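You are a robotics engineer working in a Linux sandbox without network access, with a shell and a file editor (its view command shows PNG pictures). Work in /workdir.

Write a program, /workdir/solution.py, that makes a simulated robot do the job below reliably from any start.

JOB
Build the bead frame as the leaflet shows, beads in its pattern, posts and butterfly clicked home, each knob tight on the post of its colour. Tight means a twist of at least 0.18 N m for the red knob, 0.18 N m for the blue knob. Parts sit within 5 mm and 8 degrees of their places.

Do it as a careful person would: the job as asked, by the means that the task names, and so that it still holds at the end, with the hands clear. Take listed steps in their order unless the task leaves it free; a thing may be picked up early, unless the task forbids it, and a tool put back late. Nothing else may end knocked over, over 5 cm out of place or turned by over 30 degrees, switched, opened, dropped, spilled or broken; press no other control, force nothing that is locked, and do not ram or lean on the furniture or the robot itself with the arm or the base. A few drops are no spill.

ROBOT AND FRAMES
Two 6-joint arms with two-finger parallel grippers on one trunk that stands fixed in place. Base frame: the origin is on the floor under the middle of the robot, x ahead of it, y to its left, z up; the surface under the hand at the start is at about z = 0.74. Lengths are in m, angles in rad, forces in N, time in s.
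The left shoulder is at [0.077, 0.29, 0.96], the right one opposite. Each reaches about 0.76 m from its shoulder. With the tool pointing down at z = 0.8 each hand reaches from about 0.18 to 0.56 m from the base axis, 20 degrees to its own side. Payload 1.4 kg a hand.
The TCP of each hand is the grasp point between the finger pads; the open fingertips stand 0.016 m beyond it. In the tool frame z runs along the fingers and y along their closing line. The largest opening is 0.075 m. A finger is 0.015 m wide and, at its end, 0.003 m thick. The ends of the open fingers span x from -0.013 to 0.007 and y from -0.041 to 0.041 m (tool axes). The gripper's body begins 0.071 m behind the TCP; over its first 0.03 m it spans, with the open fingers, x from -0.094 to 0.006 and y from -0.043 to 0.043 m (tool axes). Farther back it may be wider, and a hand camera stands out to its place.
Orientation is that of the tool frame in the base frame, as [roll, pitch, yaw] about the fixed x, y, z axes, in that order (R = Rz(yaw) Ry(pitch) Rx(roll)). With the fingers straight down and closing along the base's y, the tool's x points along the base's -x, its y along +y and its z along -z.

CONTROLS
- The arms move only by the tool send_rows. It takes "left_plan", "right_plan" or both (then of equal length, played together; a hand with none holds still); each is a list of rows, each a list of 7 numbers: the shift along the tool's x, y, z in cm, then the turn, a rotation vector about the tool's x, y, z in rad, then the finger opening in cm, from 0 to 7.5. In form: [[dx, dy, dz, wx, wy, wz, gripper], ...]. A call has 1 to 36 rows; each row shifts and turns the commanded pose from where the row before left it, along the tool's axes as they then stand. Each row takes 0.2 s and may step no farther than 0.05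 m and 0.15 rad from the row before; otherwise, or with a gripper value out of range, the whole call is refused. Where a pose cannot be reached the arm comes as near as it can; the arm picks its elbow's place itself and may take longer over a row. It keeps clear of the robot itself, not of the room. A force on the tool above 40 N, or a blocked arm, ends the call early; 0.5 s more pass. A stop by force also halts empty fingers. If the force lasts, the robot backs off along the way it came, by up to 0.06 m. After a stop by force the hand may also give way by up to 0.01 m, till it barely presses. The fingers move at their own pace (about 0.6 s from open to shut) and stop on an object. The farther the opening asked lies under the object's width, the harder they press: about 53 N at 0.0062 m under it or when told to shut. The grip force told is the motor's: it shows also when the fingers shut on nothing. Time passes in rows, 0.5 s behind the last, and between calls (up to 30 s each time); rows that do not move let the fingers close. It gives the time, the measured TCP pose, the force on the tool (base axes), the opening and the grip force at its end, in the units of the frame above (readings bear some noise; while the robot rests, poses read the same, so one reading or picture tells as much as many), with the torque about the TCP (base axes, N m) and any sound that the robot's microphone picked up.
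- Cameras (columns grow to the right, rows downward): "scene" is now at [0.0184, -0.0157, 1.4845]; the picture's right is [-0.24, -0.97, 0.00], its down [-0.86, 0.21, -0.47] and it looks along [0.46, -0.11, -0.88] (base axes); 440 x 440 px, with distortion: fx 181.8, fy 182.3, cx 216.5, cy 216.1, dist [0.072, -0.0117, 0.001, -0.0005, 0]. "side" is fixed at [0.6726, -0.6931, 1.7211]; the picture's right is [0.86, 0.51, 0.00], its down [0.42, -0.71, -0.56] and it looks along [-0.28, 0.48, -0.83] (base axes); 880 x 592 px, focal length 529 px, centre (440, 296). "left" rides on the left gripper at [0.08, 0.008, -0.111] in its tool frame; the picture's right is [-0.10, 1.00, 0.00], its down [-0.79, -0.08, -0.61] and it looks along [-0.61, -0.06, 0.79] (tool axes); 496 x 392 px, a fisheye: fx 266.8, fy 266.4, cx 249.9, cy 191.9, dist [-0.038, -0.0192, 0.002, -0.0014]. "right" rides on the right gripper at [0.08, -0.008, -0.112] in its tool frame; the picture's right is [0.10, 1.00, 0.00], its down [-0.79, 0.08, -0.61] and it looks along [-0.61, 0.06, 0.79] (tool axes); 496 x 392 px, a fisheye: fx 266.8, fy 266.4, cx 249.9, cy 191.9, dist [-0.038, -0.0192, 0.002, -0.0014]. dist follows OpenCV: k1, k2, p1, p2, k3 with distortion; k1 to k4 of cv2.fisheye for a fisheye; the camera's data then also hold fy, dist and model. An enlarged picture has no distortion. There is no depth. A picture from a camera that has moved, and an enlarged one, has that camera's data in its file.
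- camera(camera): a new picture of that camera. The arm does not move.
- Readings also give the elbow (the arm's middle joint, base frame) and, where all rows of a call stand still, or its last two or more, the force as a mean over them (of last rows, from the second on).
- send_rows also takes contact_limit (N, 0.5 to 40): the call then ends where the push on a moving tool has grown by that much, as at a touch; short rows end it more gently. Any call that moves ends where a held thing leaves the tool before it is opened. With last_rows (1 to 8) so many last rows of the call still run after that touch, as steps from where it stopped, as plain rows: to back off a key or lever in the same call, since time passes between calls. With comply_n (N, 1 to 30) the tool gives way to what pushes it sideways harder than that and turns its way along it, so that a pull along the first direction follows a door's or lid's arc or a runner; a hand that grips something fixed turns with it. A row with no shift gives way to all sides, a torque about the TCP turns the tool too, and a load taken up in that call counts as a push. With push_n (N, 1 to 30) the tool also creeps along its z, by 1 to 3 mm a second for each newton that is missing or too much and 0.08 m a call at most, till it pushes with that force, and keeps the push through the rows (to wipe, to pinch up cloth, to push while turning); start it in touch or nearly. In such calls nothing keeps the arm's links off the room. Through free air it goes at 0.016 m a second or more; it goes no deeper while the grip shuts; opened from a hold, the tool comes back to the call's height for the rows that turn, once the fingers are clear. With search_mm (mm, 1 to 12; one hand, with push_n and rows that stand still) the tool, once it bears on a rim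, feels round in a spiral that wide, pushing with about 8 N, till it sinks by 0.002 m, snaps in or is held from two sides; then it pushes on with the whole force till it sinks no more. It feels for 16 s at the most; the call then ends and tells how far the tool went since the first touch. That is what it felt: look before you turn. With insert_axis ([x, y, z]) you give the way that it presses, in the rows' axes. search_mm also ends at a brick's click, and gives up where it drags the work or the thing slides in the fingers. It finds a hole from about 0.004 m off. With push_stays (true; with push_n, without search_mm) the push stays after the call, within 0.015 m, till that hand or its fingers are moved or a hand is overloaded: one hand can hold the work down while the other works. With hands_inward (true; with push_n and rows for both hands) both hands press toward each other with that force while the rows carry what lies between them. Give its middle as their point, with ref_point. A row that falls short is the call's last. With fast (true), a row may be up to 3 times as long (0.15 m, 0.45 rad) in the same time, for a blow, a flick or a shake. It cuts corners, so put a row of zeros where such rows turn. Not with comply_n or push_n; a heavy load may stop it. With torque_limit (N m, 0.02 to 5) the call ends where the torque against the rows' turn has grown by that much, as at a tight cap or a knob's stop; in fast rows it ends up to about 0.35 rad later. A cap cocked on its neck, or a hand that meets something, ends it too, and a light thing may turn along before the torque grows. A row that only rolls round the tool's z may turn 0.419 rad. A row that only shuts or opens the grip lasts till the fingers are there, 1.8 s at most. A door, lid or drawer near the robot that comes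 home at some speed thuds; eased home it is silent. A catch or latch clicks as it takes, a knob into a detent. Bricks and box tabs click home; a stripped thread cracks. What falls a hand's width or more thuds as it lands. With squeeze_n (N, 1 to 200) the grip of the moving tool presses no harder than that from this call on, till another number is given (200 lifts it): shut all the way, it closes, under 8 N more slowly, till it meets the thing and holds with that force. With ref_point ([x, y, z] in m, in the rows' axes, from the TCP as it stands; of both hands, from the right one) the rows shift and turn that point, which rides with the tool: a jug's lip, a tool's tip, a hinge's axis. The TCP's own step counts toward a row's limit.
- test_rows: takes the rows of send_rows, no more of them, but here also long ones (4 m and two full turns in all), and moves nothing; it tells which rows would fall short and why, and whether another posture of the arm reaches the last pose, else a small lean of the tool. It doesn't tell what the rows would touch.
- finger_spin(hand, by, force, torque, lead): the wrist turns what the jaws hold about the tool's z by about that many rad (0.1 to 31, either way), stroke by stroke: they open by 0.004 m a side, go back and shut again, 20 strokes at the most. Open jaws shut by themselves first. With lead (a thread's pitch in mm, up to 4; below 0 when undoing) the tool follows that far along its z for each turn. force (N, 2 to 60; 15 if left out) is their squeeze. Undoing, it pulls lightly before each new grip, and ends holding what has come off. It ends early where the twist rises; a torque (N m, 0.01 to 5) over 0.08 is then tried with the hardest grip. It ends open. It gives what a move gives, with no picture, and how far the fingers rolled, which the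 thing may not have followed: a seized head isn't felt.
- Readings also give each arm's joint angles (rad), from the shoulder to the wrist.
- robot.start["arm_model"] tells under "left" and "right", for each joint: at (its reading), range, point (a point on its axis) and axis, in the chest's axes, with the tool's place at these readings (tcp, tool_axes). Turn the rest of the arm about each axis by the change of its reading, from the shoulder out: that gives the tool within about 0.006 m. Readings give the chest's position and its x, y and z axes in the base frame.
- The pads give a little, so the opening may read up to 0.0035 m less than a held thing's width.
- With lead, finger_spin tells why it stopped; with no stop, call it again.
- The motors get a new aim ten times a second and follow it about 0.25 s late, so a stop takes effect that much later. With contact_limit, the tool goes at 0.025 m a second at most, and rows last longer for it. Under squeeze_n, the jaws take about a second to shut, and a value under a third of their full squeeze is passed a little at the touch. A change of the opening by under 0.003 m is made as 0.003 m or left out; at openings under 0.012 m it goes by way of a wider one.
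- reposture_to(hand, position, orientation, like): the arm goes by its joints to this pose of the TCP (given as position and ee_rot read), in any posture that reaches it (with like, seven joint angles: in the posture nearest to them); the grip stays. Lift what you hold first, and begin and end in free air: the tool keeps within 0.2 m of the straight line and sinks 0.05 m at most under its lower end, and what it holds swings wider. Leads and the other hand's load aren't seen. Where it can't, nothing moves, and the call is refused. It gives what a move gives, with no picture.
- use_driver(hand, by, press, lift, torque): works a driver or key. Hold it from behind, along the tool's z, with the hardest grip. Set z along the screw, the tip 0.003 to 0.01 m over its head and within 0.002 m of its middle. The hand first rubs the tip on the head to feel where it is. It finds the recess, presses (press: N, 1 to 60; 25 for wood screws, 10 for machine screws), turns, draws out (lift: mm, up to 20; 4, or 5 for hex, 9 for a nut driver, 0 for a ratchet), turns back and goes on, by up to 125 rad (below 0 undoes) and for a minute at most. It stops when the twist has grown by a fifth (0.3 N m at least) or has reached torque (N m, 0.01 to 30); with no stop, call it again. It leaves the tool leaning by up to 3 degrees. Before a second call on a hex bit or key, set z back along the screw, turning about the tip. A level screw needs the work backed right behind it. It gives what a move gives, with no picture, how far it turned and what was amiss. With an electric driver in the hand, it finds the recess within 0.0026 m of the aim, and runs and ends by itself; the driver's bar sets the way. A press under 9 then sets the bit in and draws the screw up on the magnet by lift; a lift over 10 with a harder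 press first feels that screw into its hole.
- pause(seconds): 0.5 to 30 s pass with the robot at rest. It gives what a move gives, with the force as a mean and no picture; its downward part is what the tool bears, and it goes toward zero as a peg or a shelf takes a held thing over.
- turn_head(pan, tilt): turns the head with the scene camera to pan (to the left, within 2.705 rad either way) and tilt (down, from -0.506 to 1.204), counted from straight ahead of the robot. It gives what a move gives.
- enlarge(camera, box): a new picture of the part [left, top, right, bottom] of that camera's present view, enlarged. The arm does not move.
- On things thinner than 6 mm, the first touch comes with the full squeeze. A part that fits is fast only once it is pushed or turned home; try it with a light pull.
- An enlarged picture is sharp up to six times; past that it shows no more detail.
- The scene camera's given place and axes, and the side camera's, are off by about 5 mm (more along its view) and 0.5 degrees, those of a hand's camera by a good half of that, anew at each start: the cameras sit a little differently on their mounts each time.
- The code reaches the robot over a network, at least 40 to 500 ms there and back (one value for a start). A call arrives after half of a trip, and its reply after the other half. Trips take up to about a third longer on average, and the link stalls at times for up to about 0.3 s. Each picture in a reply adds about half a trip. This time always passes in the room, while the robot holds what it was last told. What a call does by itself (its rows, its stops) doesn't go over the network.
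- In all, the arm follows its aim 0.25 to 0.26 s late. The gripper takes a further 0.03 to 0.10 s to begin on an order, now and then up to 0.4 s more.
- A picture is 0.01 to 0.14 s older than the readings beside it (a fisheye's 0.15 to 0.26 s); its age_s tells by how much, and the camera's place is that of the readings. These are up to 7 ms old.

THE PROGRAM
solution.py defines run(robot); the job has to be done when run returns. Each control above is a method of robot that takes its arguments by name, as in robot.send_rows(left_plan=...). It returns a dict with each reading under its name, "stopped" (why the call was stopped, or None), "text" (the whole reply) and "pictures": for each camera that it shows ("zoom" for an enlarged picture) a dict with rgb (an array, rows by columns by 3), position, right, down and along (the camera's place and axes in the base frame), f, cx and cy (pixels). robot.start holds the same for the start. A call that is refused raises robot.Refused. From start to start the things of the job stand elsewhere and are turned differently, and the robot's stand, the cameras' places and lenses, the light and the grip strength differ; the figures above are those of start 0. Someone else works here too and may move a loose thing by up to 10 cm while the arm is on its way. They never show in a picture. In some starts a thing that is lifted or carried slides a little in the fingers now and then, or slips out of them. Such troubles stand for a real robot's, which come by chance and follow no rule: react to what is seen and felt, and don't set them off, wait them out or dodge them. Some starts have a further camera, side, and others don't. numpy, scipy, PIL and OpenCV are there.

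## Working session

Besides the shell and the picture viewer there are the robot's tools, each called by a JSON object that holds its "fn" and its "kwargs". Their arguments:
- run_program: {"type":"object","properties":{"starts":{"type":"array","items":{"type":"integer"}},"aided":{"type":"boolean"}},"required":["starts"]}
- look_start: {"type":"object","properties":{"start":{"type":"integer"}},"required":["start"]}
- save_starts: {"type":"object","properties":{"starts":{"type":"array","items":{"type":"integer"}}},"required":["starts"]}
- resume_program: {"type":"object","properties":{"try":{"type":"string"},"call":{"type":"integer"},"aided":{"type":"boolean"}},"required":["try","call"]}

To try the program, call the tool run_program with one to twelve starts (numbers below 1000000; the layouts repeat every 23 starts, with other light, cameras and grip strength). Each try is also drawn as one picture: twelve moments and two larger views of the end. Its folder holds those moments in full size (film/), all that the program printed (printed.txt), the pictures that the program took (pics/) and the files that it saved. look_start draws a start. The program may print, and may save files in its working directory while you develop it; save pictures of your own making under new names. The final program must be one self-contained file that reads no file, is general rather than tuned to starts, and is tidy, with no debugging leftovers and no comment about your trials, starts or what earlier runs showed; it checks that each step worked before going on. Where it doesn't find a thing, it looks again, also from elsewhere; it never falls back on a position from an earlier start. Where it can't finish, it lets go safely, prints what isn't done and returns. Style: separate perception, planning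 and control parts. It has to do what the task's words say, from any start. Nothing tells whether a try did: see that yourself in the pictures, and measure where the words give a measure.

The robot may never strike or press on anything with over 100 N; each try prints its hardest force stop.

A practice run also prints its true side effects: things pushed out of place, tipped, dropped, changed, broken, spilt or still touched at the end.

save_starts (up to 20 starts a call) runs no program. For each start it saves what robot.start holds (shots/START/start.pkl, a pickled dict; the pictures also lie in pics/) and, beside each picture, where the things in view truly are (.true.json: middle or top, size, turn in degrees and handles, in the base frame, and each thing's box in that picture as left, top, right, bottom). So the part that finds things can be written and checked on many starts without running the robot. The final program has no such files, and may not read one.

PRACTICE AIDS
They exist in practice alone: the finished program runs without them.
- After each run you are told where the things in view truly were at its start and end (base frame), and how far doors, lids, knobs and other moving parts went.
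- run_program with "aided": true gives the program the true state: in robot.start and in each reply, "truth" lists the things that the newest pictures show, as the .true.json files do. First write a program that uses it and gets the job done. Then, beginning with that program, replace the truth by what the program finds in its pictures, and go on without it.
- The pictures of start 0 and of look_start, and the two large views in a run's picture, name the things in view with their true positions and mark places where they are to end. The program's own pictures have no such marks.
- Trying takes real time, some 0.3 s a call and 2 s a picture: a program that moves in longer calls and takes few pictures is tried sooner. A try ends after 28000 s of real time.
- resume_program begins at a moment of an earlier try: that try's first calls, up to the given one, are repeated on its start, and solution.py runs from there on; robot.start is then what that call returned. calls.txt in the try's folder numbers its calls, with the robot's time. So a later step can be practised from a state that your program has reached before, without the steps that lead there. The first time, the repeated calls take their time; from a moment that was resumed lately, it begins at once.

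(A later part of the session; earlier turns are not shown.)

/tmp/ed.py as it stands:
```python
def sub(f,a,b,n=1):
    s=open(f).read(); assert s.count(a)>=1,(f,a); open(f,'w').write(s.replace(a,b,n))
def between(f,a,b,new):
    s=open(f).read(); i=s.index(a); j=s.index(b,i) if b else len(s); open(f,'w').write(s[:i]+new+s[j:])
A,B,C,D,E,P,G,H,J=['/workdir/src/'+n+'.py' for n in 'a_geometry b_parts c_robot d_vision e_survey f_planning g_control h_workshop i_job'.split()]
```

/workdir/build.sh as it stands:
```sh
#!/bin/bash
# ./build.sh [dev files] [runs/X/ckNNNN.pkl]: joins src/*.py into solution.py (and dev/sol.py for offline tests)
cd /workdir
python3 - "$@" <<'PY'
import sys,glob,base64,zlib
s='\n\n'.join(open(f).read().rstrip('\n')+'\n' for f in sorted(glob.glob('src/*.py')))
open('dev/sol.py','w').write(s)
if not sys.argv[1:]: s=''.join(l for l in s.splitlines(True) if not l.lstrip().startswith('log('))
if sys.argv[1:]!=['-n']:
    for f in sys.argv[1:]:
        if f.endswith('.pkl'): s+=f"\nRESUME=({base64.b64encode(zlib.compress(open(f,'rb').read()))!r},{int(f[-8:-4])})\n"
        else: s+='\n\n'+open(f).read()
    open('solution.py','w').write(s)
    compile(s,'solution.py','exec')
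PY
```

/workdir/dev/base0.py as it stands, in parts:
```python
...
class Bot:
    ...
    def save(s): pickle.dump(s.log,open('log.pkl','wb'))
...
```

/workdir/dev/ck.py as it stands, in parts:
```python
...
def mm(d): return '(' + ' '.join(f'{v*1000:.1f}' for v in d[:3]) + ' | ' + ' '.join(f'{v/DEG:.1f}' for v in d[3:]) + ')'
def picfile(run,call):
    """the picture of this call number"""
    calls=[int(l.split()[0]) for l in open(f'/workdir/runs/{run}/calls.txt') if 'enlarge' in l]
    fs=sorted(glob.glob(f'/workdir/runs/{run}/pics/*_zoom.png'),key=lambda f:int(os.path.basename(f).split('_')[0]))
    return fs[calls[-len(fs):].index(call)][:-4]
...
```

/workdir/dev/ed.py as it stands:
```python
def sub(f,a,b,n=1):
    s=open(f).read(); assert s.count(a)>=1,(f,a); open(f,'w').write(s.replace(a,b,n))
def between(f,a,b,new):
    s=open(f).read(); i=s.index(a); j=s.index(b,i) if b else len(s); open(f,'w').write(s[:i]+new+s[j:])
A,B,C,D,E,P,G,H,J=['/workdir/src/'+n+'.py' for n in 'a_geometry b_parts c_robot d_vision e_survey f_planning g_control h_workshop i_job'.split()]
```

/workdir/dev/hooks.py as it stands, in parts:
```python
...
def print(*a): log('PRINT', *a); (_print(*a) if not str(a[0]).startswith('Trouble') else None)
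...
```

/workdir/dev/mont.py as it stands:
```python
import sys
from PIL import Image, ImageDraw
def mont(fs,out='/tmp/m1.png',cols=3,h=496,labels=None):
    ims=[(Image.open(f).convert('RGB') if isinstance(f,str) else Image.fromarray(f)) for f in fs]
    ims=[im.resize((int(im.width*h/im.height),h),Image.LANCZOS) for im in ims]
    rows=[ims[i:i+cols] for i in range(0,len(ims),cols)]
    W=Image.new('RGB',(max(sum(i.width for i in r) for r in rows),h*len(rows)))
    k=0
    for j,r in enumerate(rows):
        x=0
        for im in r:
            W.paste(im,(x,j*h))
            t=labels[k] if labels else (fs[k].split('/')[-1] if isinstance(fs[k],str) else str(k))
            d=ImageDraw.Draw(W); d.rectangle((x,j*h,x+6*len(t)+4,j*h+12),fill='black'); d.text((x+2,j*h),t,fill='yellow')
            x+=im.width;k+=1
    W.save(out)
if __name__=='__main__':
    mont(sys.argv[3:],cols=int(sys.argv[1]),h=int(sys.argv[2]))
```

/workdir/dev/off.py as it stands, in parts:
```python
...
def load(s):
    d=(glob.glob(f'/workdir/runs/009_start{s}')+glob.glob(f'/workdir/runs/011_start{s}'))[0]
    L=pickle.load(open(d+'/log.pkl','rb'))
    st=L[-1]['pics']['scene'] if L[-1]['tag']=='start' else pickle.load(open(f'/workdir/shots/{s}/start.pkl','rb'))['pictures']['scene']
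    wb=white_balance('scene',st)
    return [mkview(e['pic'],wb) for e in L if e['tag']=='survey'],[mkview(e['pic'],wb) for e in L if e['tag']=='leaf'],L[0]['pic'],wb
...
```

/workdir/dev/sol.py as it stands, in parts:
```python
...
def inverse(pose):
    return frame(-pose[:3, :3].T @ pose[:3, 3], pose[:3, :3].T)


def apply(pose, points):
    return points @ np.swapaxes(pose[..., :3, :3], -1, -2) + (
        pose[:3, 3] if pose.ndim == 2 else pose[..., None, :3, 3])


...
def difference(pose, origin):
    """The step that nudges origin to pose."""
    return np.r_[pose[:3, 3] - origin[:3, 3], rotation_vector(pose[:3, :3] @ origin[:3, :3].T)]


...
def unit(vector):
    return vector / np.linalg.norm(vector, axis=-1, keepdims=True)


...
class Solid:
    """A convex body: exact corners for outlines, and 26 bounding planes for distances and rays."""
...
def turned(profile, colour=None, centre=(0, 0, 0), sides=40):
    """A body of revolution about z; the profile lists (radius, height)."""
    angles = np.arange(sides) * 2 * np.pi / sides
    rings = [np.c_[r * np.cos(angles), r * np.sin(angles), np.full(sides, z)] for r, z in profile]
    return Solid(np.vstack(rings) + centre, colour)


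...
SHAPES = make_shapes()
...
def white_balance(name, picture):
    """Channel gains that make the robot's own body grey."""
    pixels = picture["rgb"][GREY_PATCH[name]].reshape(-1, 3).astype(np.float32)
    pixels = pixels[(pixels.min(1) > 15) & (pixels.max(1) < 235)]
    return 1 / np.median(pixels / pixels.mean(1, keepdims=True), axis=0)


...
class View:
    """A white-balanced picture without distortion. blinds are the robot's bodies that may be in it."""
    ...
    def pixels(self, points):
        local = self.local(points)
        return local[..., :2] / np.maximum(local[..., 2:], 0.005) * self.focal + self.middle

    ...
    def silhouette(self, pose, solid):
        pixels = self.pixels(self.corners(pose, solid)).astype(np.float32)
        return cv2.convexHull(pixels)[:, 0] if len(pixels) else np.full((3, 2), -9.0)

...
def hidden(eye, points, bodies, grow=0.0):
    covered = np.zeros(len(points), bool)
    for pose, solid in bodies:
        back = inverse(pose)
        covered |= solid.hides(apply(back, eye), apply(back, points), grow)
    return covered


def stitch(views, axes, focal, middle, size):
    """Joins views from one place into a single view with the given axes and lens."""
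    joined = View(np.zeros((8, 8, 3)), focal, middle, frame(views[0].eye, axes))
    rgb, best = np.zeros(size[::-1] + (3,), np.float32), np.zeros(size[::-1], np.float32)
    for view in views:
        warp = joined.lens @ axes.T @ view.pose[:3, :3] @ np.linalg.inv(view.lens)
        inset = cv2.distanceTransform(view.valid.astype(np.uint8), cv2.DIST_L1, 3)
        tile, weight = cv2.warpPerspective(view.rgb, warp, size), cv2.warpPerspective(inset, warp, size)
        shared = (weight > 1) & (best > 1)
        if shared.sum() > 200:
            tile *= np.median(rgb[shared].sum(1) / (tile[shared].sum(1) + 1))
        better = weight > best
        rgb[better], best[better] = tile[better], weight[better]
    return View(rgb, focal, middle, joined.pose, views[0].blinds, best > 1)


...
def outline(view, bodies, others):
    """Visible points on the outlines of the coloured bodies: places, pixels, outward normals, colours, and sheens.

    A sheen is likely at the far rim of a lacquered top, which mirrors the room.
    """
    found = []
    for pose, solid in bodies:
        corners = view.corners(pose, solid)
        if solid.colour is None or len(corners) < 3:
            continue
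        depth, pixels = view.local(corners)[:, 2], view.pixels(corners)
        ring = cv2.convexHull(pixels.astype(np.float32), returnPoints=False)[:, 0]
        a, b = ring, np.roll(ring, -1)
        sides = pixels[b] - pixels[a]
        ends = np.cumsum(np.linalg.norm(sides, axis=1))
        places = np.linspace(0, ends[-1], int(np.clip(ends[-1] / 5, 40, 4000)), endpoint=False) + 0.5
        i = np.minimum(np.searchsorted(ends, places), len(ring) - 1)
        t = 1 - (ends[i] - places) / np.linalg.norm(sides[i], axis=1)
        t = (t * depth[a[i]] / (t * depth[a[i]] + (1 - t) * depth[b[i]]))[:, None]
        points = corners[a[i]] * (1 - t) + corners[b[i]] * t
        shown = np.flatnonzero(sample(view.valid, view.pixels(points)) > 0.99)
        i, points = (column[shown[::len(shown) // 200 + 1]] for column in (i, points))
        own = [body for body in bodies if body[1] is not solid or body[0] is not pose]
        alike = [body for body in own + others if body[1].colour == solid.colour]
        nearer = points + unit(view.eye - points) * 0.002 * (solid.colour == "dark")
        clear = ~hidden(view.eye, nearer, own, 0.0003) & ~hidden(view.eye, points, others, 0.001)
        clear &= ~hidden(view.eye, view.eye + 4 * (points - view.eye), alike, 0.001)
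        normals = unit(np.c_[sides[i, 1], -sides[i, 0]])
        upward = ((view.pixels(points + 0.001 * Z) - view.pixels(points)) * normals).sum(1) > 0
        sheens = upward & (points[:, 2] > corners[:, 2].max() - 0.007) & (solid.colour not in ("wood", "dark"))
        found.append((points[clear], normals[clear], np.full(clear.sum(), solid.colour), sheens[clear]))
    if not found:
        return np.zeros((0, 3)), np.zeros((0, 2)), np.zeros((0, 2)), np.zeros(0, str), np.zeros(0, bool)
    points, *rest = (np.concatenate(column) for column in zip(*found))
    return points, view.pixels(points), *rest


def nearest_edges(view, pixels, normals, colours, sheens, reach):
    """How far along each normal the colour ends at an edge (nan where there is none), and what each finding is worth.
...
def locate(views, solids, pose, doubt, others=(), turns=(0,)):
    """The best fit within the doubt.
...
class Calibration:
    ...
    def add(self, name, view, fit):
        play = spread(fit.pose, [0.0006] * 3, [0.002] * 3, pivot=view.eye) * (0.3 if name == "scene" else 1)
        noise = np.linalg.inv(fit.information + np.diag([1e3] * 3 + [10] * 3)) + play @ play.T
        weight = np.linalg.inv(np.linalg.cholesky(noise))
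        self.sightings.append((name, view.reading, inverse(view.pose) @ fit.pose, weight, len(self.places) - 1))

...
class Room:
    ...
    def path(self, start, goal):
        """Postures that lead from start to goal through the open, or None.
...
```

```bash
cd /workdir; cat dev/hooks.py; cat dev/lg.sh; ls runs/039_start107 | head -30; ls runs/039_start107/*blueknob* 2>/dev/null
```

```text
# ---------------- dev hooks (not part of the final program) ----------------
import pickle, time, traceback, base64, zlib
from PIL import Image
np.set_printoptions(precision=4, suppress=True, linewidth=200)
LOGF = open('log.txt', 'w'); CALLS = [0, 0.0]; VIEWS = []
def log(*a):
    if a == ('',): return
    LOGF.write(f'[{CALLS[0]} {CALLS[1]:.0f}s] ' + ' '.join(str(x) for x in a) + '\n'); LOGF.flush()
def mm(d): return '(' + ' '.join(f'{v*1000:.1f}' for v in d[:3]) + ' | ' + ' '.join(f'{v/DEG:.1f}' for v in d[3:]) + ')'
class Spy:
    def __init__(s, r): s.__dict__['r'] = r
    def __getattr__(s, n):
        f = getattr(s.r, n)
        if n in ('start', 'Refused'): return f
        def g(**k):
            r = f(**k); CALLS[0] += 1; CALLS[1] = r.get('t', CALLS[1])
            if 'truth' in r: watch(r['truth'])
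            extra = [l for l in r['text'].split('\n') if l and not l.startswith(('left', 'right', 't:', 'chest', 'head'))]
            opts = {a: b for a, b in k.items() if not a.endswith('_plan') and a != 'insert_axis'}
            if n not in ('enlarge', 'camera', 'turn_head') and (extra or r['stopped']):
                h = k.get('hand') or ('left' if 'left_plan' in k else 'right')
                log('  call', n, h, opts, 'F', r.get(h + '_ft_force'), 'w', r.get(h + '_width'), ' / '.join(extra)[:420])
            return r
        return g
_fit = fit_outline; QUIET = [False]
def overlay(view, solids, poses):
    im = np.ascontiguousarray(np.clip(view.rgb, 0, 255).astype(np.uint8))
    for pose, col in poses:
        for s in solids:
            if view.local(apply(pose, s.corners))[:, 2].min() > 0.01:
                cv2.polylines(im, [np.round(np.clip(view.silhouette(pose, s), -3000, 3000) * 8).astype(np.int32)], True, col, 1, cv2.LINE_AA, 3)
    return im
def kind_of(solids):
    return next((k for k, s in SHAPES.items() if solids[0] is s.solids[0]), '?')
def keep(view, tag, **k):
    VIEWS.append(dict(tag=tag, rgb=np.clip(view.raw, 0, 255).astype(np.uint8), focal=view.focal, middle=view.middle, pose=view.pose, **k))
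    pickle.dump(VIEWS, open('views.pkl', 'wb'))
_vinit = View.__init__
def vinit(s, rgb, *a, **k): _vinit(s, rgb, *a, **k); s.raw = rgb
View.__init__ = vinit
def traced(cls, *names):
    for n in names:
        def wrap(f, n=n):
            def g(s, *a, **k):
                log(n, *[getattr(x, 'kind', getattr(x, 'hand', '')) for x in a]); return f(s, *a, **k)
            return g
        setattr(cls, n, wrap(getattr(cls, n)))
def checkpoint(w, tag=''):
    class P(pickle.Pickler):
        def persistent_id(s, o):
            if isinstance(o, Spy): return 'robot'
            if isinstance(o, Shape): return next(k for k, v in SHAPES.items() if v is o)
            if isinstance(o, type) and o.__name__ in globals(): return 'class ' + o.__name__
    import io
    for l in w.cameras.lenses.values(): l['rgb'] = np.zeros(l['rgb'].shape[:2] + (0,), np.uint8)
    f = io.BytesIO(); P(f, 2).dump(w); open(f'ck{CALLS[0]:04d}.pkl', 'wb').write(f.getvalue()); log('CHECKPOINT', tag)
def restore(robot, blob, call):
    import io
    class U(pickle.Unpickler):
        def persistent_load(s, k): return robot if k == 'robot' else globals()[k[6:]] if k.startswith('class ') else SHAPES[k]
    CALLS[0] = call
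    return U(io.BytesIO(zlib.decompress(base64.b64decode(blob)))).load()
def snap(w, name, points, pad, tag):
    v = w.cameras.look(name, points, pad); Image.fromarray(np.clip(v.raw, 0, 255).astype(np.uint8)).save(f's{CALLS[0]:04d}_{tag}.jpg', quality=90); return v
_locate = locate
def locate(views, solids, pose, doubt, others=(), turns=(0,)):
    f = _locate(views, solids, pose, doubt, others, turns); k = kind_of(solids)
    log('  fit', k, len(views), mm(difference(f.pose, pose)), f'sup {f.support:.2f} mer {f.merit:.2f} n {f.seen:.0f}')
    pics(f'f{CALLS[0]:04d}_{k.replace(" ", "")}.jpg', [overlay(v, solids, [(pose, (255, 0, 255)), (f.pose, (0, 255, 255))]) for v in views])
    return f
def pics(name, ims):
    h = max(i.shape[0] for i in ims); Image.fromarray(np.hstack([np.pad(i, ((0, h - i.shape[0]), (0, 0), (0, 0))) for i in ims])).save(name, quality=85)
RESUME = None
TRACEF = open('trace.txt', 'w'); _finish = Arm.finish
def finish(s, reply, options):
    r = read_pose(reply, s.hand)
    TRACEF.write(f"[{CALLS[0]}] {s.hand} at {r[:3,3].round(4)} read-cmd {mm(difference(r, s.command))} trim {mm(s.trim)} F {reply[s.hand+'_ft_force']} M {reply[s.hand+'_moment']} w {reply[s.hand+'_width']} {'PUSH' if 'push_n' in options else ''} {'STOP' if reply['stopped'] else ''}\n"); TRACEF.flush()
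    return _finish(s, reply, options)
Arm.finish = finish
_refine = Workshop.refine
def refine(s, name, solids, pose, others, doubt, start, otherwise=None, also=()):
    views = s.cameras.close_ups(name, [(start, solid) for solid in solids], others); views = views and [*views, *also]
    f = views and fit_outline(views, solids, pose, doubt, others, 8.0, start); k = kind_of(solids)
    if f:
        log('  refine', k, len(views), mm(difference(f.pose, start)), f'sup {f.support:.2f} mer {f.merit:.2f} n {f.seen:.0f} z {f.pose[2,3]:.4f}')
        pics(f'r{CALLS[0]:04d}_{k.replace(" ", "")}.jpg', [overlay(v, solids, [(f.pose, (0, 255, 255))]) for v in views])
    return f.pose if f and f.support > 0.55 else otherwise
Workshop.refine = refine
def side_snap(w, points, tag, pad=0.0):
    if not hasattr(side_snap, 'p'): side_snap.p = w.robot.camera(camera='side')['pictures']['side']
    p = side_snap.p; v = View(p['rgb'], p['f'], (p['cx'], p['cy']), given_pose(p)); px = v.pixels(points)
    c = (px.min(0)+px.max(0))/2; h = max(np.ptp(px, axis=0).max()/2, 40)
    z = w.robot.enlarge(camera='side', box=[int(x) for x in (*c-h, *c+h)])['pictures']['zoom']
    Image.fromarray(z['rgb']).save(f's{CALLS[0]:04d}_{tag}.jpg', quality=92)
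TRUTH = {}
def watch(things):
    for name in {t['name'] for t in things}:
        for t in (t for t in things if t['name'] == name):
            c = np.array(t['centre']); known = TRUTH.setdefault(name, [])
            if not any(np.linalg.norm(c - k) < 0.004 for k in known):
                known.append(c)
                if CALLS[0] > 30: log('    truth', name, t['centre'], 'yaw', t.get('yaw'), 'tilt', t.get('tilt'))
_measure = Workshop.measure; LOOKS = []; _look = Cameras.look
def look(s, *a, **k):
    v = _look(s, *a, **k); v.call = CALLS[0]; LOOKS[:] = [v]; return v
Cameras.look = look
DUMP = open('fits.pkl', 'wb')
def plain(bodies): return [(p, (s.corners.astype(np.float32), s.colour)) for p, s in bodies]
_locate2 = locate
def locate(views, solids, pose, doubt, others=(), turns=(0,)):
    f = _locate2(views, solids, pose, doubt, others, turns)
    if hasattr(views[0], 'call'):
        corners = apply(pose, np.vstack([s.bounds for s in solids]))
        near = [b for b in others if any(v.near([b], corners, 60) for v in views)]
        pickle.dump(dict(kind=kind_of(solids), views=[(v.call, v.focal, v.middle, v.pose, plain(v.blinds)) for v in views], solids=None if kind_of(solids) != 'base' or len(solids) == 3 else plain([(0, s) for s in solids]),
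                         pose=pose, doubt=doubt, others=plain(near), turns=turns, fit=f.pose, merit=f.merit, support=f.support), DUMP); DUMP.flush()
    return f
_print = print
def print(*a): log('PRINT', *a); (_print(*a) if not str(a[0]).startswith('Trouble') else None)
_cal = Workshop.calibrate
def calibrate(s, count):
    _cal(s, count); log('  calibrated', len(s.cameras.calibration.sightings), *[(h, (m.errors[:6] / DEG).round(1).tolist(), (m.shift * 1000).round().tolist()) for h, m in s.models.items()])
    if count == 3: checkpoint(s, 'ready')
Workshop.calibrate = calibrate
_build = Job.build
def build(s, step):
    log('BUILD', s.done, step.kind); _build(s, step); s.done += 1; checkpoint(s, 'built %d' % s.done); s.done -= 1
Job.build = build
traced(Workshop, 'take', 'draw_nearer', 'put_down', 'recover', 'look_again', 'calibrate')
traced(Job, 'hover', 'set_up_base', 'empty_hand')
_la = Workshop.look_again
def look_again(s):
    old = list(s.things); _la(s)
    log('  gone', [(t.kind, t.centre.round(3).tolist()) for t in old if t not in s.things], 'new', [(t.kind, t.centre.round(3).tolist(), round(lean(t.pose) / DEG), round(t.merit, 2)) for t in s.things if t not in old],
        'missing', [k for k, n in KIT.items() if sum(t.kind == k for t in s.things) < n], 'base', s.base.pose[:2, 3], round(heading(s.base.pose) / DEG, 1))
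    top = LAST_TOP[0]; im = np.ascontiguousarray(np.clip(top.rgb, 0, 255).astype(np.uint8))
    for b in bodies_of(s.things): cv2.polylines(im, [np.round(np.clip(top.silhouette(*b), -3000, 3000) * 8).astype(np.int32)], True, (0, 255, 255), 1, cv2.LINE_AA, 3)
    Image.fromarray(im).save(f't{CALLS[0]:04d}_top.jpg', quality=88)
Workshop.look_again = look_again
LAST_TOP = [None]; _top_view = top_view
def top_view(*a, **k): LAST_TOP[0] = _top_view(*a, **k); return LAST_TOP[0]
_take = Workshop.take
def take(s, plan):
    t = plan.thing.pose @ plan.grasp
    log('  plan', plan.hand, plan.thing.kind, plan.thing.centre.round(3), 'slant', round(np.arccos(-t[2, 2]) / DEG), 'cost', round(plan.cost, 1), 'to', plan.end[:3, 3].round(3)); return _take(s, plan)
Workshop.take = take
_run = run
def run(robot):
    t0 = time.time()
    try:
        if RESUME:
            job = restore(Spy(robot), *RESUME)
            job.__dict__.setdefault('site', job.base.pose)
            if 'patch' in globals(): patch(job)
            try:
                for step in job.steps[job.done:]:
                    job.persist(job.build, step); job.done += 1
            except Trouble as trouble: print('Giving up', trouble)
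            job.wind_up()
        else: _run(Spy(robot))
    except Exception:
        log(traceback.format_exc()); _print(traceback.format_exc()[-400:])
    log('real', round(time.time() - t0), 'cpu', round(time.process_time()))
#!/bin/bash
# lg.sh RUN [from [to]]: condensed log
awk -F'[][ ]' -v a=${2:-0} -v b=${3:-99999} '$2>=a && $2<=b' runs/$1/log.txt | grep -v "${X:-  fit\|refine\|  miss\|  bear\|CHECKPOINT\|empty_hand\| take \|hover\|release\|  click\|stroke\|twists}" | cut -c1-${W:-210}
calls.txt
ck0279.pkl
ck0329.pkl
ck0400.pkl
ck0446.pkl
ck0506.pkl
ck0560.pkl
ck0714.pkl
ck0792.pkl
f0074_base.jpg
f0078_rail.jpg
f0083_rail.jpg
f0095_rail.jpg
f0107_rail.jpg
f0114_cube.jpg
f0116_cube.jpg
f0125_cube.jpg
f0134_cube.jpg
f0138_drum.jpg
f0141_drum.jpg
f0150_drum.jpg
f0158_drum.jpg
f0162_ball.jpg
f0164_ball.jpg
f0173_ball.jpg
f0183_ball.jpg
f0188_ball.jpg
f0191_ball.jpg
f0200_ball.jpg
f0208_ball.jpg
runs/039_start107/f0564_blueknob.jpg
runs/039_start107/f0568_blueknob.jpg
runs/039_start107/f0582_blueknob.jpg
runs/039_start107/f0597_blueknob.jpg
runs/039_start107/f0602_blueknob.jpg
runs/039_start107/f0606_blueknob.jpg
runs/039_start107/f0619_blueknob.jpg
runs/039_start107/f0623_blueknob.jpg
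runs/039_start107/f0627_blueknob.jpg
runs/039_start107/f0640_blueknob.jpg
runs/039_start107/f0644_blueknob.jpg
runs/039_start107/f0648_blueknob.jpg
runs/039_start107/f0660_blueknob.jpg
```

```bash
cd /workdir && X=CHECKP dev/lg.sh 039_start107 560 665 && cd runs/039_start107 && python3 ../../dev/mont.py 4 380 f0564_blueknob.jpg f0568_blueknob.jpg f0582_blueknob.jpg f0597_blueknob.jpg f0602_blueknob.jpg f0606_blueknob.jpg f0619_blueknob.jpg f0627_blueknob.jpg
```

```text
[560 629s]   refine blue post 1 (0.1 0.4 -0.0 | -0.0 -0.1 -0.0) sup 1.00 mer 1.00 n 101 z 0.7623
[560 629s] RESULT blue post (-0.1 -0.7 0.0 | 0.0 0.0 0.0)
[560 629s] draw_nearer blue knob
[564 644s]   fit blue knob 1 (-3.1 5.8 0.0 | -0.1 -0.1 -18.6) sup 0.92 mer 0.90 n 26
[568 650s]   fit blue knob 1 (0.9 -3.7 -0.6 | 0.1 -0.0 -2.5) sup 0.80 mer 0.83 n 10
[568 650s]   fit blue knob 1 (-0.5 2.2 2.0 | 0.0 -0.0 -24.9) sup 0.88 mer 0.88 n 16
[568 650s] PRINT Trouble: the blue knob is not where it was seen.
[568 650s] recover
[570 654s] look_again
[579 659s]   fit base 1 (-1.7 0.4 0.3 | -0.0 -0.1 0.0) sup 0.86 mer 0.86 n 285
[579 659s]   gone [] new [] missing [] base [0.3394 0.0038] 90.4
[579 659s] draw_nearer blue knob
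[582 676s]   fit blue knob 1 (-0.4 -0.4 -1.5 | 0.0 -0.1 -4.6) sup 0.82 mer 0.84 n 11
[582 676s]   fit blue knob 1 (-2.6 6.2 1.5 | -0.2 -0.2 7.4) sup 0.98 mer 0.99 n 9
[582 676s] PRINT Trouble: the blue knob is not where it was seen.
[582 676s] recover
[584 678s] look_again
[593 684s]   fit base 1 (-0.0 -0.0 0.3 | -0.0 -0.1 0.0) sup 0.86 mer 0.86 n 285
[593 684s]   gone [] new [] missing [] base [0.3394 0.0038] 90.4
[593 684s] draw_nearer blue knob
[597 698s]   fit blue knob 1 (-3.3 6.5 2.2 | -0.1 -0.3 -16.6) sup 0.88 mer 0.85 n 26
[602 711s]   fit blue knob 1 (0.5 -3.4 -2.2 | 0.1 0.1 -4.2) sup 0.83 mer 0.85 n 30
[606 720s]   fit blue knob 1 (-0.8 6.8 3.5 | -0.1 -0.3 -19.0) sup 0.89 mer 0.87 n 27
[606 720s]   rake blue knob [ 0.741 -0.391  0.754] 56 [ 0.0156 -0.0057  0.0086]
[619 730s]   fit blue knob 1 (12.7 0.3 6.0 | 0.1 -0.1 -18.1) sup 0.13 mer 0.16 n 46
[619 730s]   fit blue knob 1 (40.1 -21.0 5.1 | 0.2 -0.1 -18.6) sup 0.86 mer 0.87 n 21
[619 730s] RAKED blue knob True [ 0.731 -0.393  0.759]
[619 730s] draw_nearer blue knob
[623 736s]   fit blue knob 1 (6.5 -8.8 -7.5 | 0.2 0.2 -10.5) sup 0.87 mer 0.88 n 38
[627 744s]   fit blue knob 1 (-0.7 1.6 1.3 | -0.0 0.0 -11.7) sup 0.69 mer 0.72 n 17
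[627 744s]   fit blue knob 1 (-1.6 6.2 4.4 | -0.1 0.0 -0.5) sup 0.82 mer 0.84 n 18
[627 744s]   rake blue knob [ 0.737 -0.4    0.753] 56 [ 0.021  -0.0079  0.0086]
[640 755s]   fit blue knob 1 (17.3 -4.7 8.9 | 0.1 0.1 -7.1) sup 0.50 mer 0.44 n 36
[640 755s]   fit blue knob 1 (25.9 -9.7 3.8 | -0.2 -0.0 -9.0) sup 0.72 mer 0.66 n 31
[640 755s] RAKED blue knob True [ 0.717 -0.393  0.757]
[640 755s] draw_nearer blue knob
[644 760s]   fit blue knob 1 (4.3 -7.1 -7.2 | 0.3 0.2 -8.2) sup 0.92 mer 0.93 n 50
[648 764s]   fit blue knob 1 (2.8 -0.6 0.1 | -0.1 -0.0 -8.4) sup 0.84 mer 0.84 n 44
[648 764s]   fit blue knob 1 (2.9 -0.9 -0.0 | -0.4 0.1 -9.0) sup 0.83 mer 0.84 n 43
[648 764s]   rake blue knob [ 0.724 -0.401  0.75 ] 53 [ 0.0301 -0.0113  0.0045]
[660 775s]   fit blue knob 1 (-3.7 -0.2 0.8 | -0.1 -0.0 -6.5) sup 0.84 mer 0.84 n 49
[660 775s]   fit blue knob 1 (-3.7 -0.2 0.8 | -0.2 -0.1 -6.9) sup 0.84 mer 0.85 n 51
[660 775s] RAKED blue knob True [ 0.685 -0.387  0.75 ]
[660 775s] BUILD 14 rail
[660 775s] empty_hand
[660 775s]   plan right rail [ 0.338 -0.418  0.757] slant 20 cost 0.7 to [0.339 0.004 0.911]
[660 775s] take right
[665 785s]   fit rail 1 (0.7 0.8 -0.0 | -0.3 0.0 0.1) sup 1.00 mer 1.00 n 263
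```

View /tmp/m1.png

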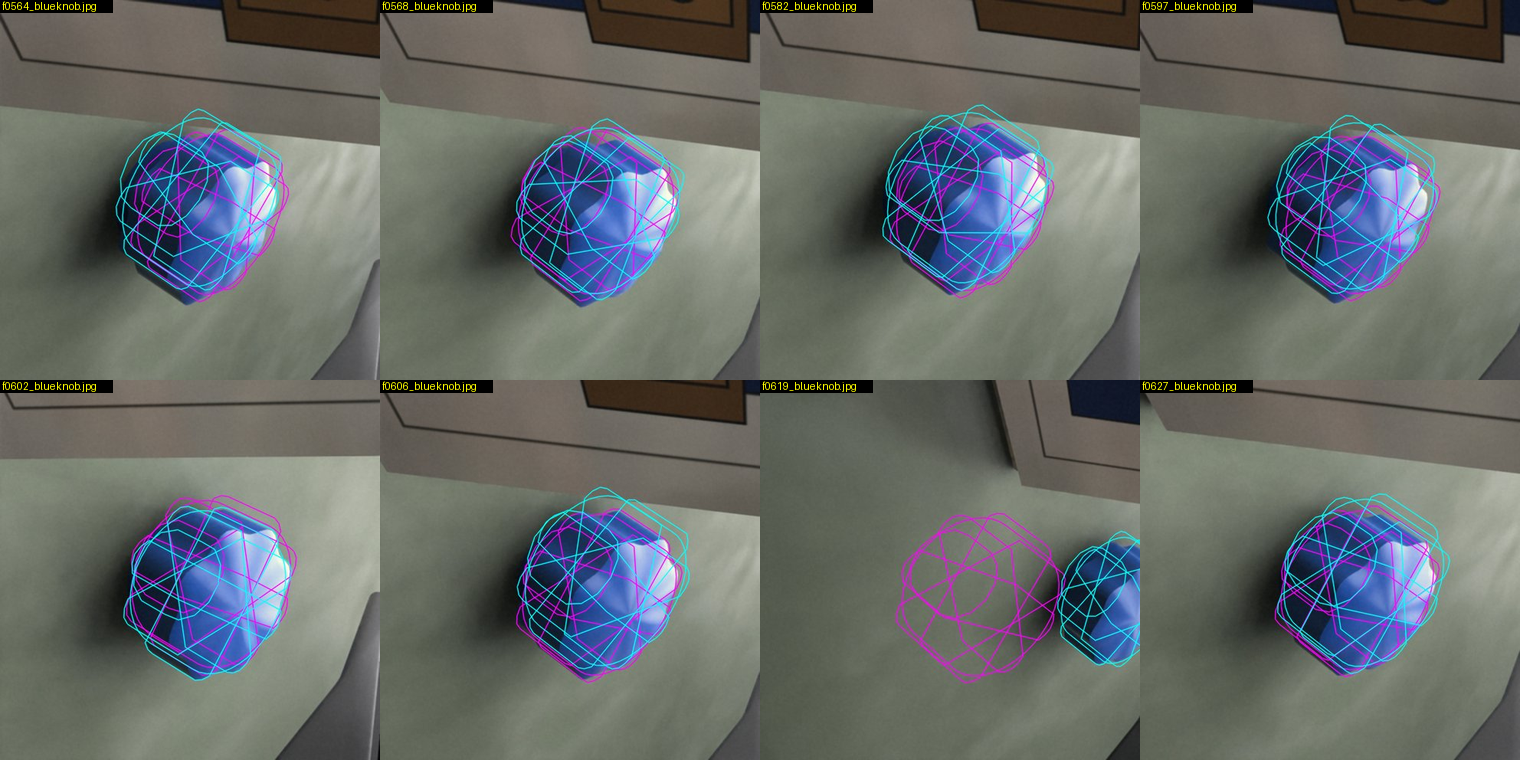

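```bash
cd /workdir/dev && cat ck.py | head -40; cp sol.py /tmp/sol_old.py; cat > /tmp/e1.py <<'EOF'
from ed import *
sub(D,'''        own = [body for body in bodies if body[1] is not solid or body[0] is not pose]
        alike = [body for body in own + others if body[1].colour == solid.colour]
        nearer = points + unit(view.eye - points) * 0.002 * (solid.colour == "dark")
        clear = ~hidden(view.eye, nearer, own, 0.0003) & ~hidden(view.eye, points, others, 0.001)
        clear &= ~hidden(view.eye, view.eye + 4 * (points - view.eye), alike, 0.001)
''','''        nearer = points + unit(view.eye - points) * 0.002 * (solid.colour == "dark")
        clear = ~hidden(view.eye, nearer, [body for body in bodies if body[1].colour != solid.colour], 0.0003)
        clear &= ~hidden(view.eye, points, others, 0.001)
        clear &= ~hidden(view.eye, view.eye + 4 * (points - view.eye), [body for body in others if body[1].colour == solid.colour], 0.001)
        for (_, other), polygon in zip(bodies, polygons):
            if other is not solid and other.colour == solid.colour:
                clear &= ~within(polygon, view.pixels(points))
''')
sub(D,'''    found = []
    for pose, solid in bodies:
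        corners = view.corners(pose, solid)
''','''    found, polygons = [], [view.silhouette(*body) for body in bodies]
    for pose, solid in bodies:
        corners = view.corners(pose, solid)
''')
sub(D,'''def stitch(''','''def within(polygon, pixels):
    """Which of the pixels lie inside the convex polygon."""
    sides, offsets = np.roll(polygon, -1, 0) - polygon, pixels[:, None] - polygon
    return (sides[:, 0] * offsets[..., 1] > sides[:, 1] * offsets[..., 0]).all(1)


def stitch(''')
EOF
PYTHONPATH=.:$PYTHONPATH python3 /tmp/e1.py && cd .. && ./build.sh -n
```

```text
from off import *
import sol,io
class Spy: pass
def ck(f):
    class U(pickle.Unpickler):
        def persistent_load(s,k): return None if k=='robot' else getattr(sol,k[6:]) if k.startswith('class ') else SHAPES[k]
    w=U(open(f,'rb')).load()
    for m in w.models.values():
        if not hasattr(m,'shift'): m.set_errors(m.errors)
    return w
from PIL import Image
def pic(w,f,hand):
    p=json.load(open(f+'.json'));rgb=np.array(Image.open(f+'.png').convert('RGB'))
    rd=given_pose(p);bl=[]
    if hand!='scene':
        a=w.arms[hand];a.reading=rd@inverse(a.model.given_mount);rd=solve_joints(hand,a.reading);bl=[(a.pose,s) for s in gripper_solids(a.width)]
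        if a.load: a.load.thing.pose=a.pose@a.load.pose
    return View(rgb*w.cameras.gains[hand],p['f'],(p['cx']-.5,p['cy']-.5),w.cameras.calibration.camera_pose(hand,rd),bl)
def mm(d): return '(' + ' '.join(f'{v*1000:.1f}' for v in d[:3]) + ' | ' + ' '.join(f'{v/DEG:.1f}' for v in d[3:]) + ')'
def picfile(run,call):
    """the picture of this call number"""
    calls=[int(l.split()[0]) for l in open(f'/workdir/runs/{run}/calls.txt') if 'enlarge' in l]
    fs=sorted(glob.glob(f'/workdir/runs/{run}/pics/*_zoom.png'),key=lambda f:int(os.path.basename(f).split('_')[0]))
    return fs[calls[-len(fs):].index(call)][:-4]
def rawpic(run,call,name='scene'):
    """view of a call without calibration"""
    wb=white_balance(name,{'rgb':np.array(Image.open(f'/workdir/runs/{run}/pics/000_{name}.png').convert('RGB'))})
    f=picfile(run,call);p=json.load(open(f+'.json'))
    return View(np.array(Image.open(f+'.png').convert('RGB'))*wb,p['f'],(p['cx']-.5,p['cy']-.5),given_pose(p))
```

```bash
cd /workdir/dev && cat > replay.py <<'EOF'
"""replay.py RUNGLOB kinds...: re-runs stored locate() calls with the present code"""
from ck import *
def records(run):
    f=open(f'/workdir/runs/{run}/fits.pkl','rb')
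    while True:
        try: yield pickle.load(f)
        except Exception: return
G={}
def views_of(run,r):
    out=[]
    for call,focal,middle,pose,blinds in r['views']:
        f=picfile(run,call);rgb=np.array(Image.open(f+'.png').convert('RGB'))
        name='scene' if rgb.shape[0]==440 else 'left' if json.load(open(f+'.json')).get('camera',None)=='left' else None
        if name is None:
            tool=blinds[0][0];name=min(('left','right'),key=lambda h:np.linalg.norm((inverse(tool)@pose)[1,3]-(.008 if h=='left' else -.008)))
        if (run,name) not in G: G[run,name]=white_balance(name,{'rgb':np.array(Image.open(f'/workdir/runs/{run}/pics/000_{name}.png').convert('RGB'))})
        out.append(View(rgb*G[run,name],focal,middle,pose,[(p,Solid(*s)) for p,s in blinds]))
    return out
def solids_of(r):
    if r['solids']: return [Solid(*s) for _,s in r['solids']]
    return SHAPES[r['kind']].details
def again(run,r): return locate(views_of(run,r),solids_of(r),r['pose'],r['doubt'],[(p,Solid(*s)) for p,s in r['others']],r['turns'])
if __name__=='__main__':
    for d in sorted(glob.glob(f'/workdir/runs/{sys.argv[1]}*')):
        run=os.path.basename(d)
        for r in records(run):
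            if any(k in r['kind'] for k in sys.argv[2:]):
                f=again(run,r);z=lambda p:apply(p,SHAPES[r['kind']].corners)[:,2].min()
                print(run[9:],r['views'][0][0],r['kind'],f"mer {r['merit']:.2f}->{f.merit:.2f} n {f.seen:.0f} z {z(r['fit']):.4f}->{z(f.pose):.4f}",mm(difference(f.pose,r['fit'])))
EOF
export OMP_NUM_THREADS=1; PYTHONPATH=.:$PYTHONPATH python3 replay.py 039_start107 knob butterfly;  PYTHONPATH=.:$PYTHONPATH python3 replay.py 039_start101 knob butterfly
```

```text
107 564 blue knob mer 0.90->0.74 n 59 z 0.7400->0.7421 (-2.0 1.5 2.1 | -0.2 0.2 26.3)
107 568 blue knob mer 0.83->0.72 n 54 z 0.7394->0.7411 (-1.2 4.2 1.7 | -0.1 0.0 11.6)
107 568 blue knob mer 0.88->0.69 n 53 z 0.7420->0.7410 (0.3 -2.3 -1.0 | -0.1 0.2 32.3)
107 582 blue knob mer 0.84->0.77 n 54 z 0.7386->0.7413 (-1.9 6.7 2.8 | -0.1 0.1 14.8)
107 582 blue knob mer 0.99->0.74 n 56 z 0.7415->0.7421 (-0.4 1.1 0.6 | 0.1 0.2 2.4)
107 597 blue knob mer 0.85->0.76 n 55 z 0.7422->0.7408 (-0.1 -1.6 -1.5 | 0.0 0.3 24.5)
107 602 blue knob mer 0.85->0.84 n 89 z 0.7400->0.7401 (-0.0 0.1 0.1 | -0.0 0.0 -0.7)
107 606 blue knob mer 0.87->0.72 n 55 z 0.7434->0.7404 (0.8 -4.3 -3.0 | -0.0 0.2 22.4)
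107 619 blue knob mer 0.16->0.15 n 133 z 0.7494->0.7490 (-2.0 -2.0 -0.4 | -0.1 0.0 4.7)
107 619 blue knob mer 0.87->0.75 n 56 z 0.7485->0.7480 (-0.4 0.8 -0.5 | 0.2 0.1 8.3)
107 623 blue knob mer 0.88->0.81 n 93 z 0.7410->0.7429 (-1.3 2.3 1.9 | -0.1 -0.1 2.9)
107 627 blue knob mer 0.72->0.85 n 81 z 0.7424->0.7422 (0.0 -0.1 -0.2 | -0.1 -0.0 0.5)
107 627 blue knob mer 0.84->0.87 n 82 z 0.7454->0.7424 (0.8 -4.4 -3.0 | -0.0 0.0 -10.5)
107 640 blue knob mer 0.44->0.50 n 116 z 0.7513->0.7481 (4.4 -4.1 -3.1 | -0.0 -0.0 -3.4)
107 640 blue knob mer 0.66->0.78 n 108 z 0.7462->0.7408 (5.7 -9.3 -5.3 | -0.3 -0.2 0.0)
107 644 blue knob mer 0.93->0.94 n 128 z 0.7390->0.7392 (-0.2 0.2 0.2 | -0.0 0.0 -0.3)
107 648 blue knob mer 0.84->0.78 n 134 z 0.7391->0.7393 (-0.1 0.2 0.2 | 0.0 0.0 -0.3)
107 648 blue knob mer 0.84->0.79 n 133 z 0.7389->0.7390 (0.0 0.1 0.0 | 0.0 -0.2 -0.7)
107 660 blue knob mer 0.84->0.78 n 147 z 0.7399->0.7399 (0.0 -0.0 -0.0 | -0.0 -0.1 -0.6)
107 660 blue knob mer 0.85->0.77 n 147 z 0.7399->0.7400 (-0.1 0.1 0.1 | -0.1 -0.0 -0.5)
107 717 butterfly mer 0.97->0.96 n 185 z 0.7570->0.7570 (-0.0 0.0 0.0 | 0.0 0.0 0.1)
107 720 butterfly mer 0.96->0.95 n 185 z 0.7565->0.7565 (0.0 0.0 0.0 | 0.0 0.0 0.0)
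107 730 butterfly mer 0.91->0.90 n 169 z 0.7713->0.7712 (0.0 -0.2 -0.1 | -0.1 -0.0 0.0)
107 739 butterfly mer 0.90->0.90 n 189 z 0.7394->0.7393 (0.0 -0.1 -0.1 | -0.0 -0.0 0.0)
107 742 butterfly mer 1.00->0.96 n 111 z 0.7384->0.7384 (-0.0 0.0 0.0 | 0.0 0.0 -0.0)
107 744 butterfly mer 0.99->0.97 n 113 z 0.7380->0.7379 (0.0 0.0 -0.0 | 0.0 -0.0 0.0)
107 753 butterfly mer 0.93->0.96 n 76 z 0.9648->0.9647 (-0.0 0.1 -0.1 | 0.1 -0.0 0.0)
107 757 butterfly mer 0.89->0.85 n 99 z 0.9666->0.9663 (-0.1 0.2 -0.3 | 0.7 0.0 0.3)
107 792 butterfly mer 0.95->0.93 n 115 z 0.9261->0.9261 (-0.0 0.0 -0.0 | 0.0 0.0 -0.0)
101 588 butterfly mer 1.00->0.98 n 116 z 0.7570->0.7570 (-0.7 -0.1 0.1 | -0.2 0.7 0.1)
101 591 butterfly mer 0.99->0.99 n 111 z 0.7574->0.7572 (0.2 -0.1 -0.2 | -0.0 -0.2 -0.0)
101 601 butterfly mer 0.98->0.97 n 69 z 0.7683->0.7680 (-0.2 0.0 -0.2 | -0.0 0.5 0.0)
101 610 butterfly mer 0.98->0.98 n 116 z 0.7378->0.7378 (0.0 0.0 0.0 | 0.0 -0.1 0.0)
101 614 butterfly mer 0.96->0.96 n 115 z 0.7375->0.7375 (-0.0 0.0 0.0 | 0.0 -0.0 0.0)
101 617 butterfly mer 0.97->0.98 n 113 z 0.7370->0.7371 (-0.1 -0.0 0.1 | 0.0 0.0 -0.0)
101 626 butterfly mer 0.98->0.98 n 74 z 0.9683->0.9683 (-0.0 0.0 -0.0 | -0.0 0.0 -0.0)
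101 630 butterfly mer 0.95->0.95 n 104 z 0.9689->0.9691 (-0.0 -0.2 0.2 | -0.5 0.0 -0.2)
101 658 butterfly mer 0.98->0.97 n 113 z 0.9260->0.9259 (0.0 0.1 -0.0 | 0.1 -0.0 0.0)
```

```bash
cd /workdir/dev && cat > t28.py <<'EOF'
from replay import *
run=sys.argv[1];calls=[int(a) for a in sys.argv[2:]];ims=[];done=set()
for r in records(run):
    c=r['views'][0][0]
    if c in calls and c not in done:
        done.add(c);f=again(run,r);v=views_of(run,r)[0];im=np.ascontiguousarray(np.clip(v.rgb*1.3,0,255).astype(np.uint8))
        pts,px,n,col,sh=outline(v,[(f.pose,s) for s in solids_of(r)],[(p,Solid(*s)) for p,s in r['others']]+v.blinds)
        off,w=nearest_edges(v,px,n,col,sh,1.5)
        for p,o in zip(px,off): cv2.circle(im,tuple(np.round(p).astype(int)),2,(0,255,0) if abs(o)<2 else (255,0,0),-1)
        ims.append(im)
Image.fromarray(np.hstack(ims)).save('/tmp/m1.png')
EOF
PYTHONPATH=.:$PYTHONPATH python3 t28.py 039_start107 568 606 660
```

```text
(no output)
```

View /tmp/m1.png

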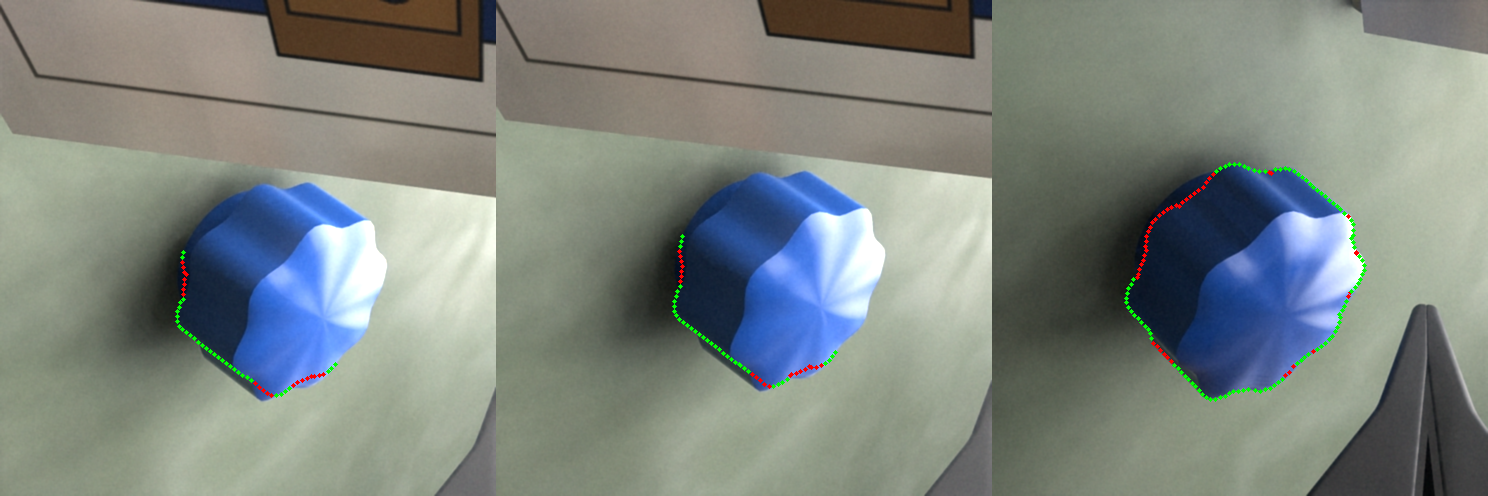

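```bash
cd /workdir/dev && cat > t29.py <<'EOF'
from replay import *
run='039_start107'
R=[r for r in records(run) if 'knob' in r['kind'] and r['views'][0][0] in (564,602,623,644,648,660)]
V=[views_of(run,r) for r in R]
base=SHAPES['blue knob'].solids[:5]
for rad,h in [(0,0)]+[(x,.0076) for x in (.010,.011,.012,.013,.014,.015)]:
    S=base+([turned([(rad,0),(rad,h)],'blue')] if rad else [])
    o=[locate(v,S,r['pose'],r['doubt'],[],r['turns']) for r,v in zip(R,V)]
    print(rad,[f'{f.merit:.2f}/{f.pose[2,3]:.4f}' for f in o])
EOF
PYTHONPATH=.:$PYTHONPATH python3 t29.py
```

```text
0 ['0.75/0.7388', '0.83/0.7394', '0.89/0.7409', '0.94/0.7392', '0.78/0.7393', '0.79/0.7391', '0.78/0.7400', '0.77/0.7401']
0.01 ['0.88/0.7388', '0.90/0.7394', '0.95/0.7410', '0.96/0.7392', '0.91/0.7394', '0.91/0.7391', '0.89/0.7400', '0.88/0.7401']
0.011 ['0.91/0.7389', '1.00/0.7394', '1.00/0.7409', '1.00/0.7392', '0.98/0.7392', '0.96/0.7391', '0.97/0.7399', '0.95/0.7400']
0.012 ['0.73/0.7378', '0.86/0.7393', '0.85/0.7410', '0.91/0.7392', '0.86/0.7392', '0.86/0.7390', '0.85/0.7388', '0.88/0.7386']
0.013 ['0.70/0.7371', '0.83/0.7393', '0.83/0.7409', '0.85/0.7392', '0.80/0.7391', '0.70/0.7359', '0.72/0.7383', '0.74/0.7381']
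0.014 ['0.72/0.7359', '0.78/0.7393', '0.79/0.7409', '0.81/0.7393', '0.69/0.7356', '0.65/0.7346', '0.65/0.7377', '0.66/0.7363']
0.015 ['0.73/0.7349', '0.74/0.7394', '0.75/0.7409', '0.75/0.7393', '0.66/0.7342', '0.63/0.7332', '0.69/0.7350', '0.67/0.7342']
```

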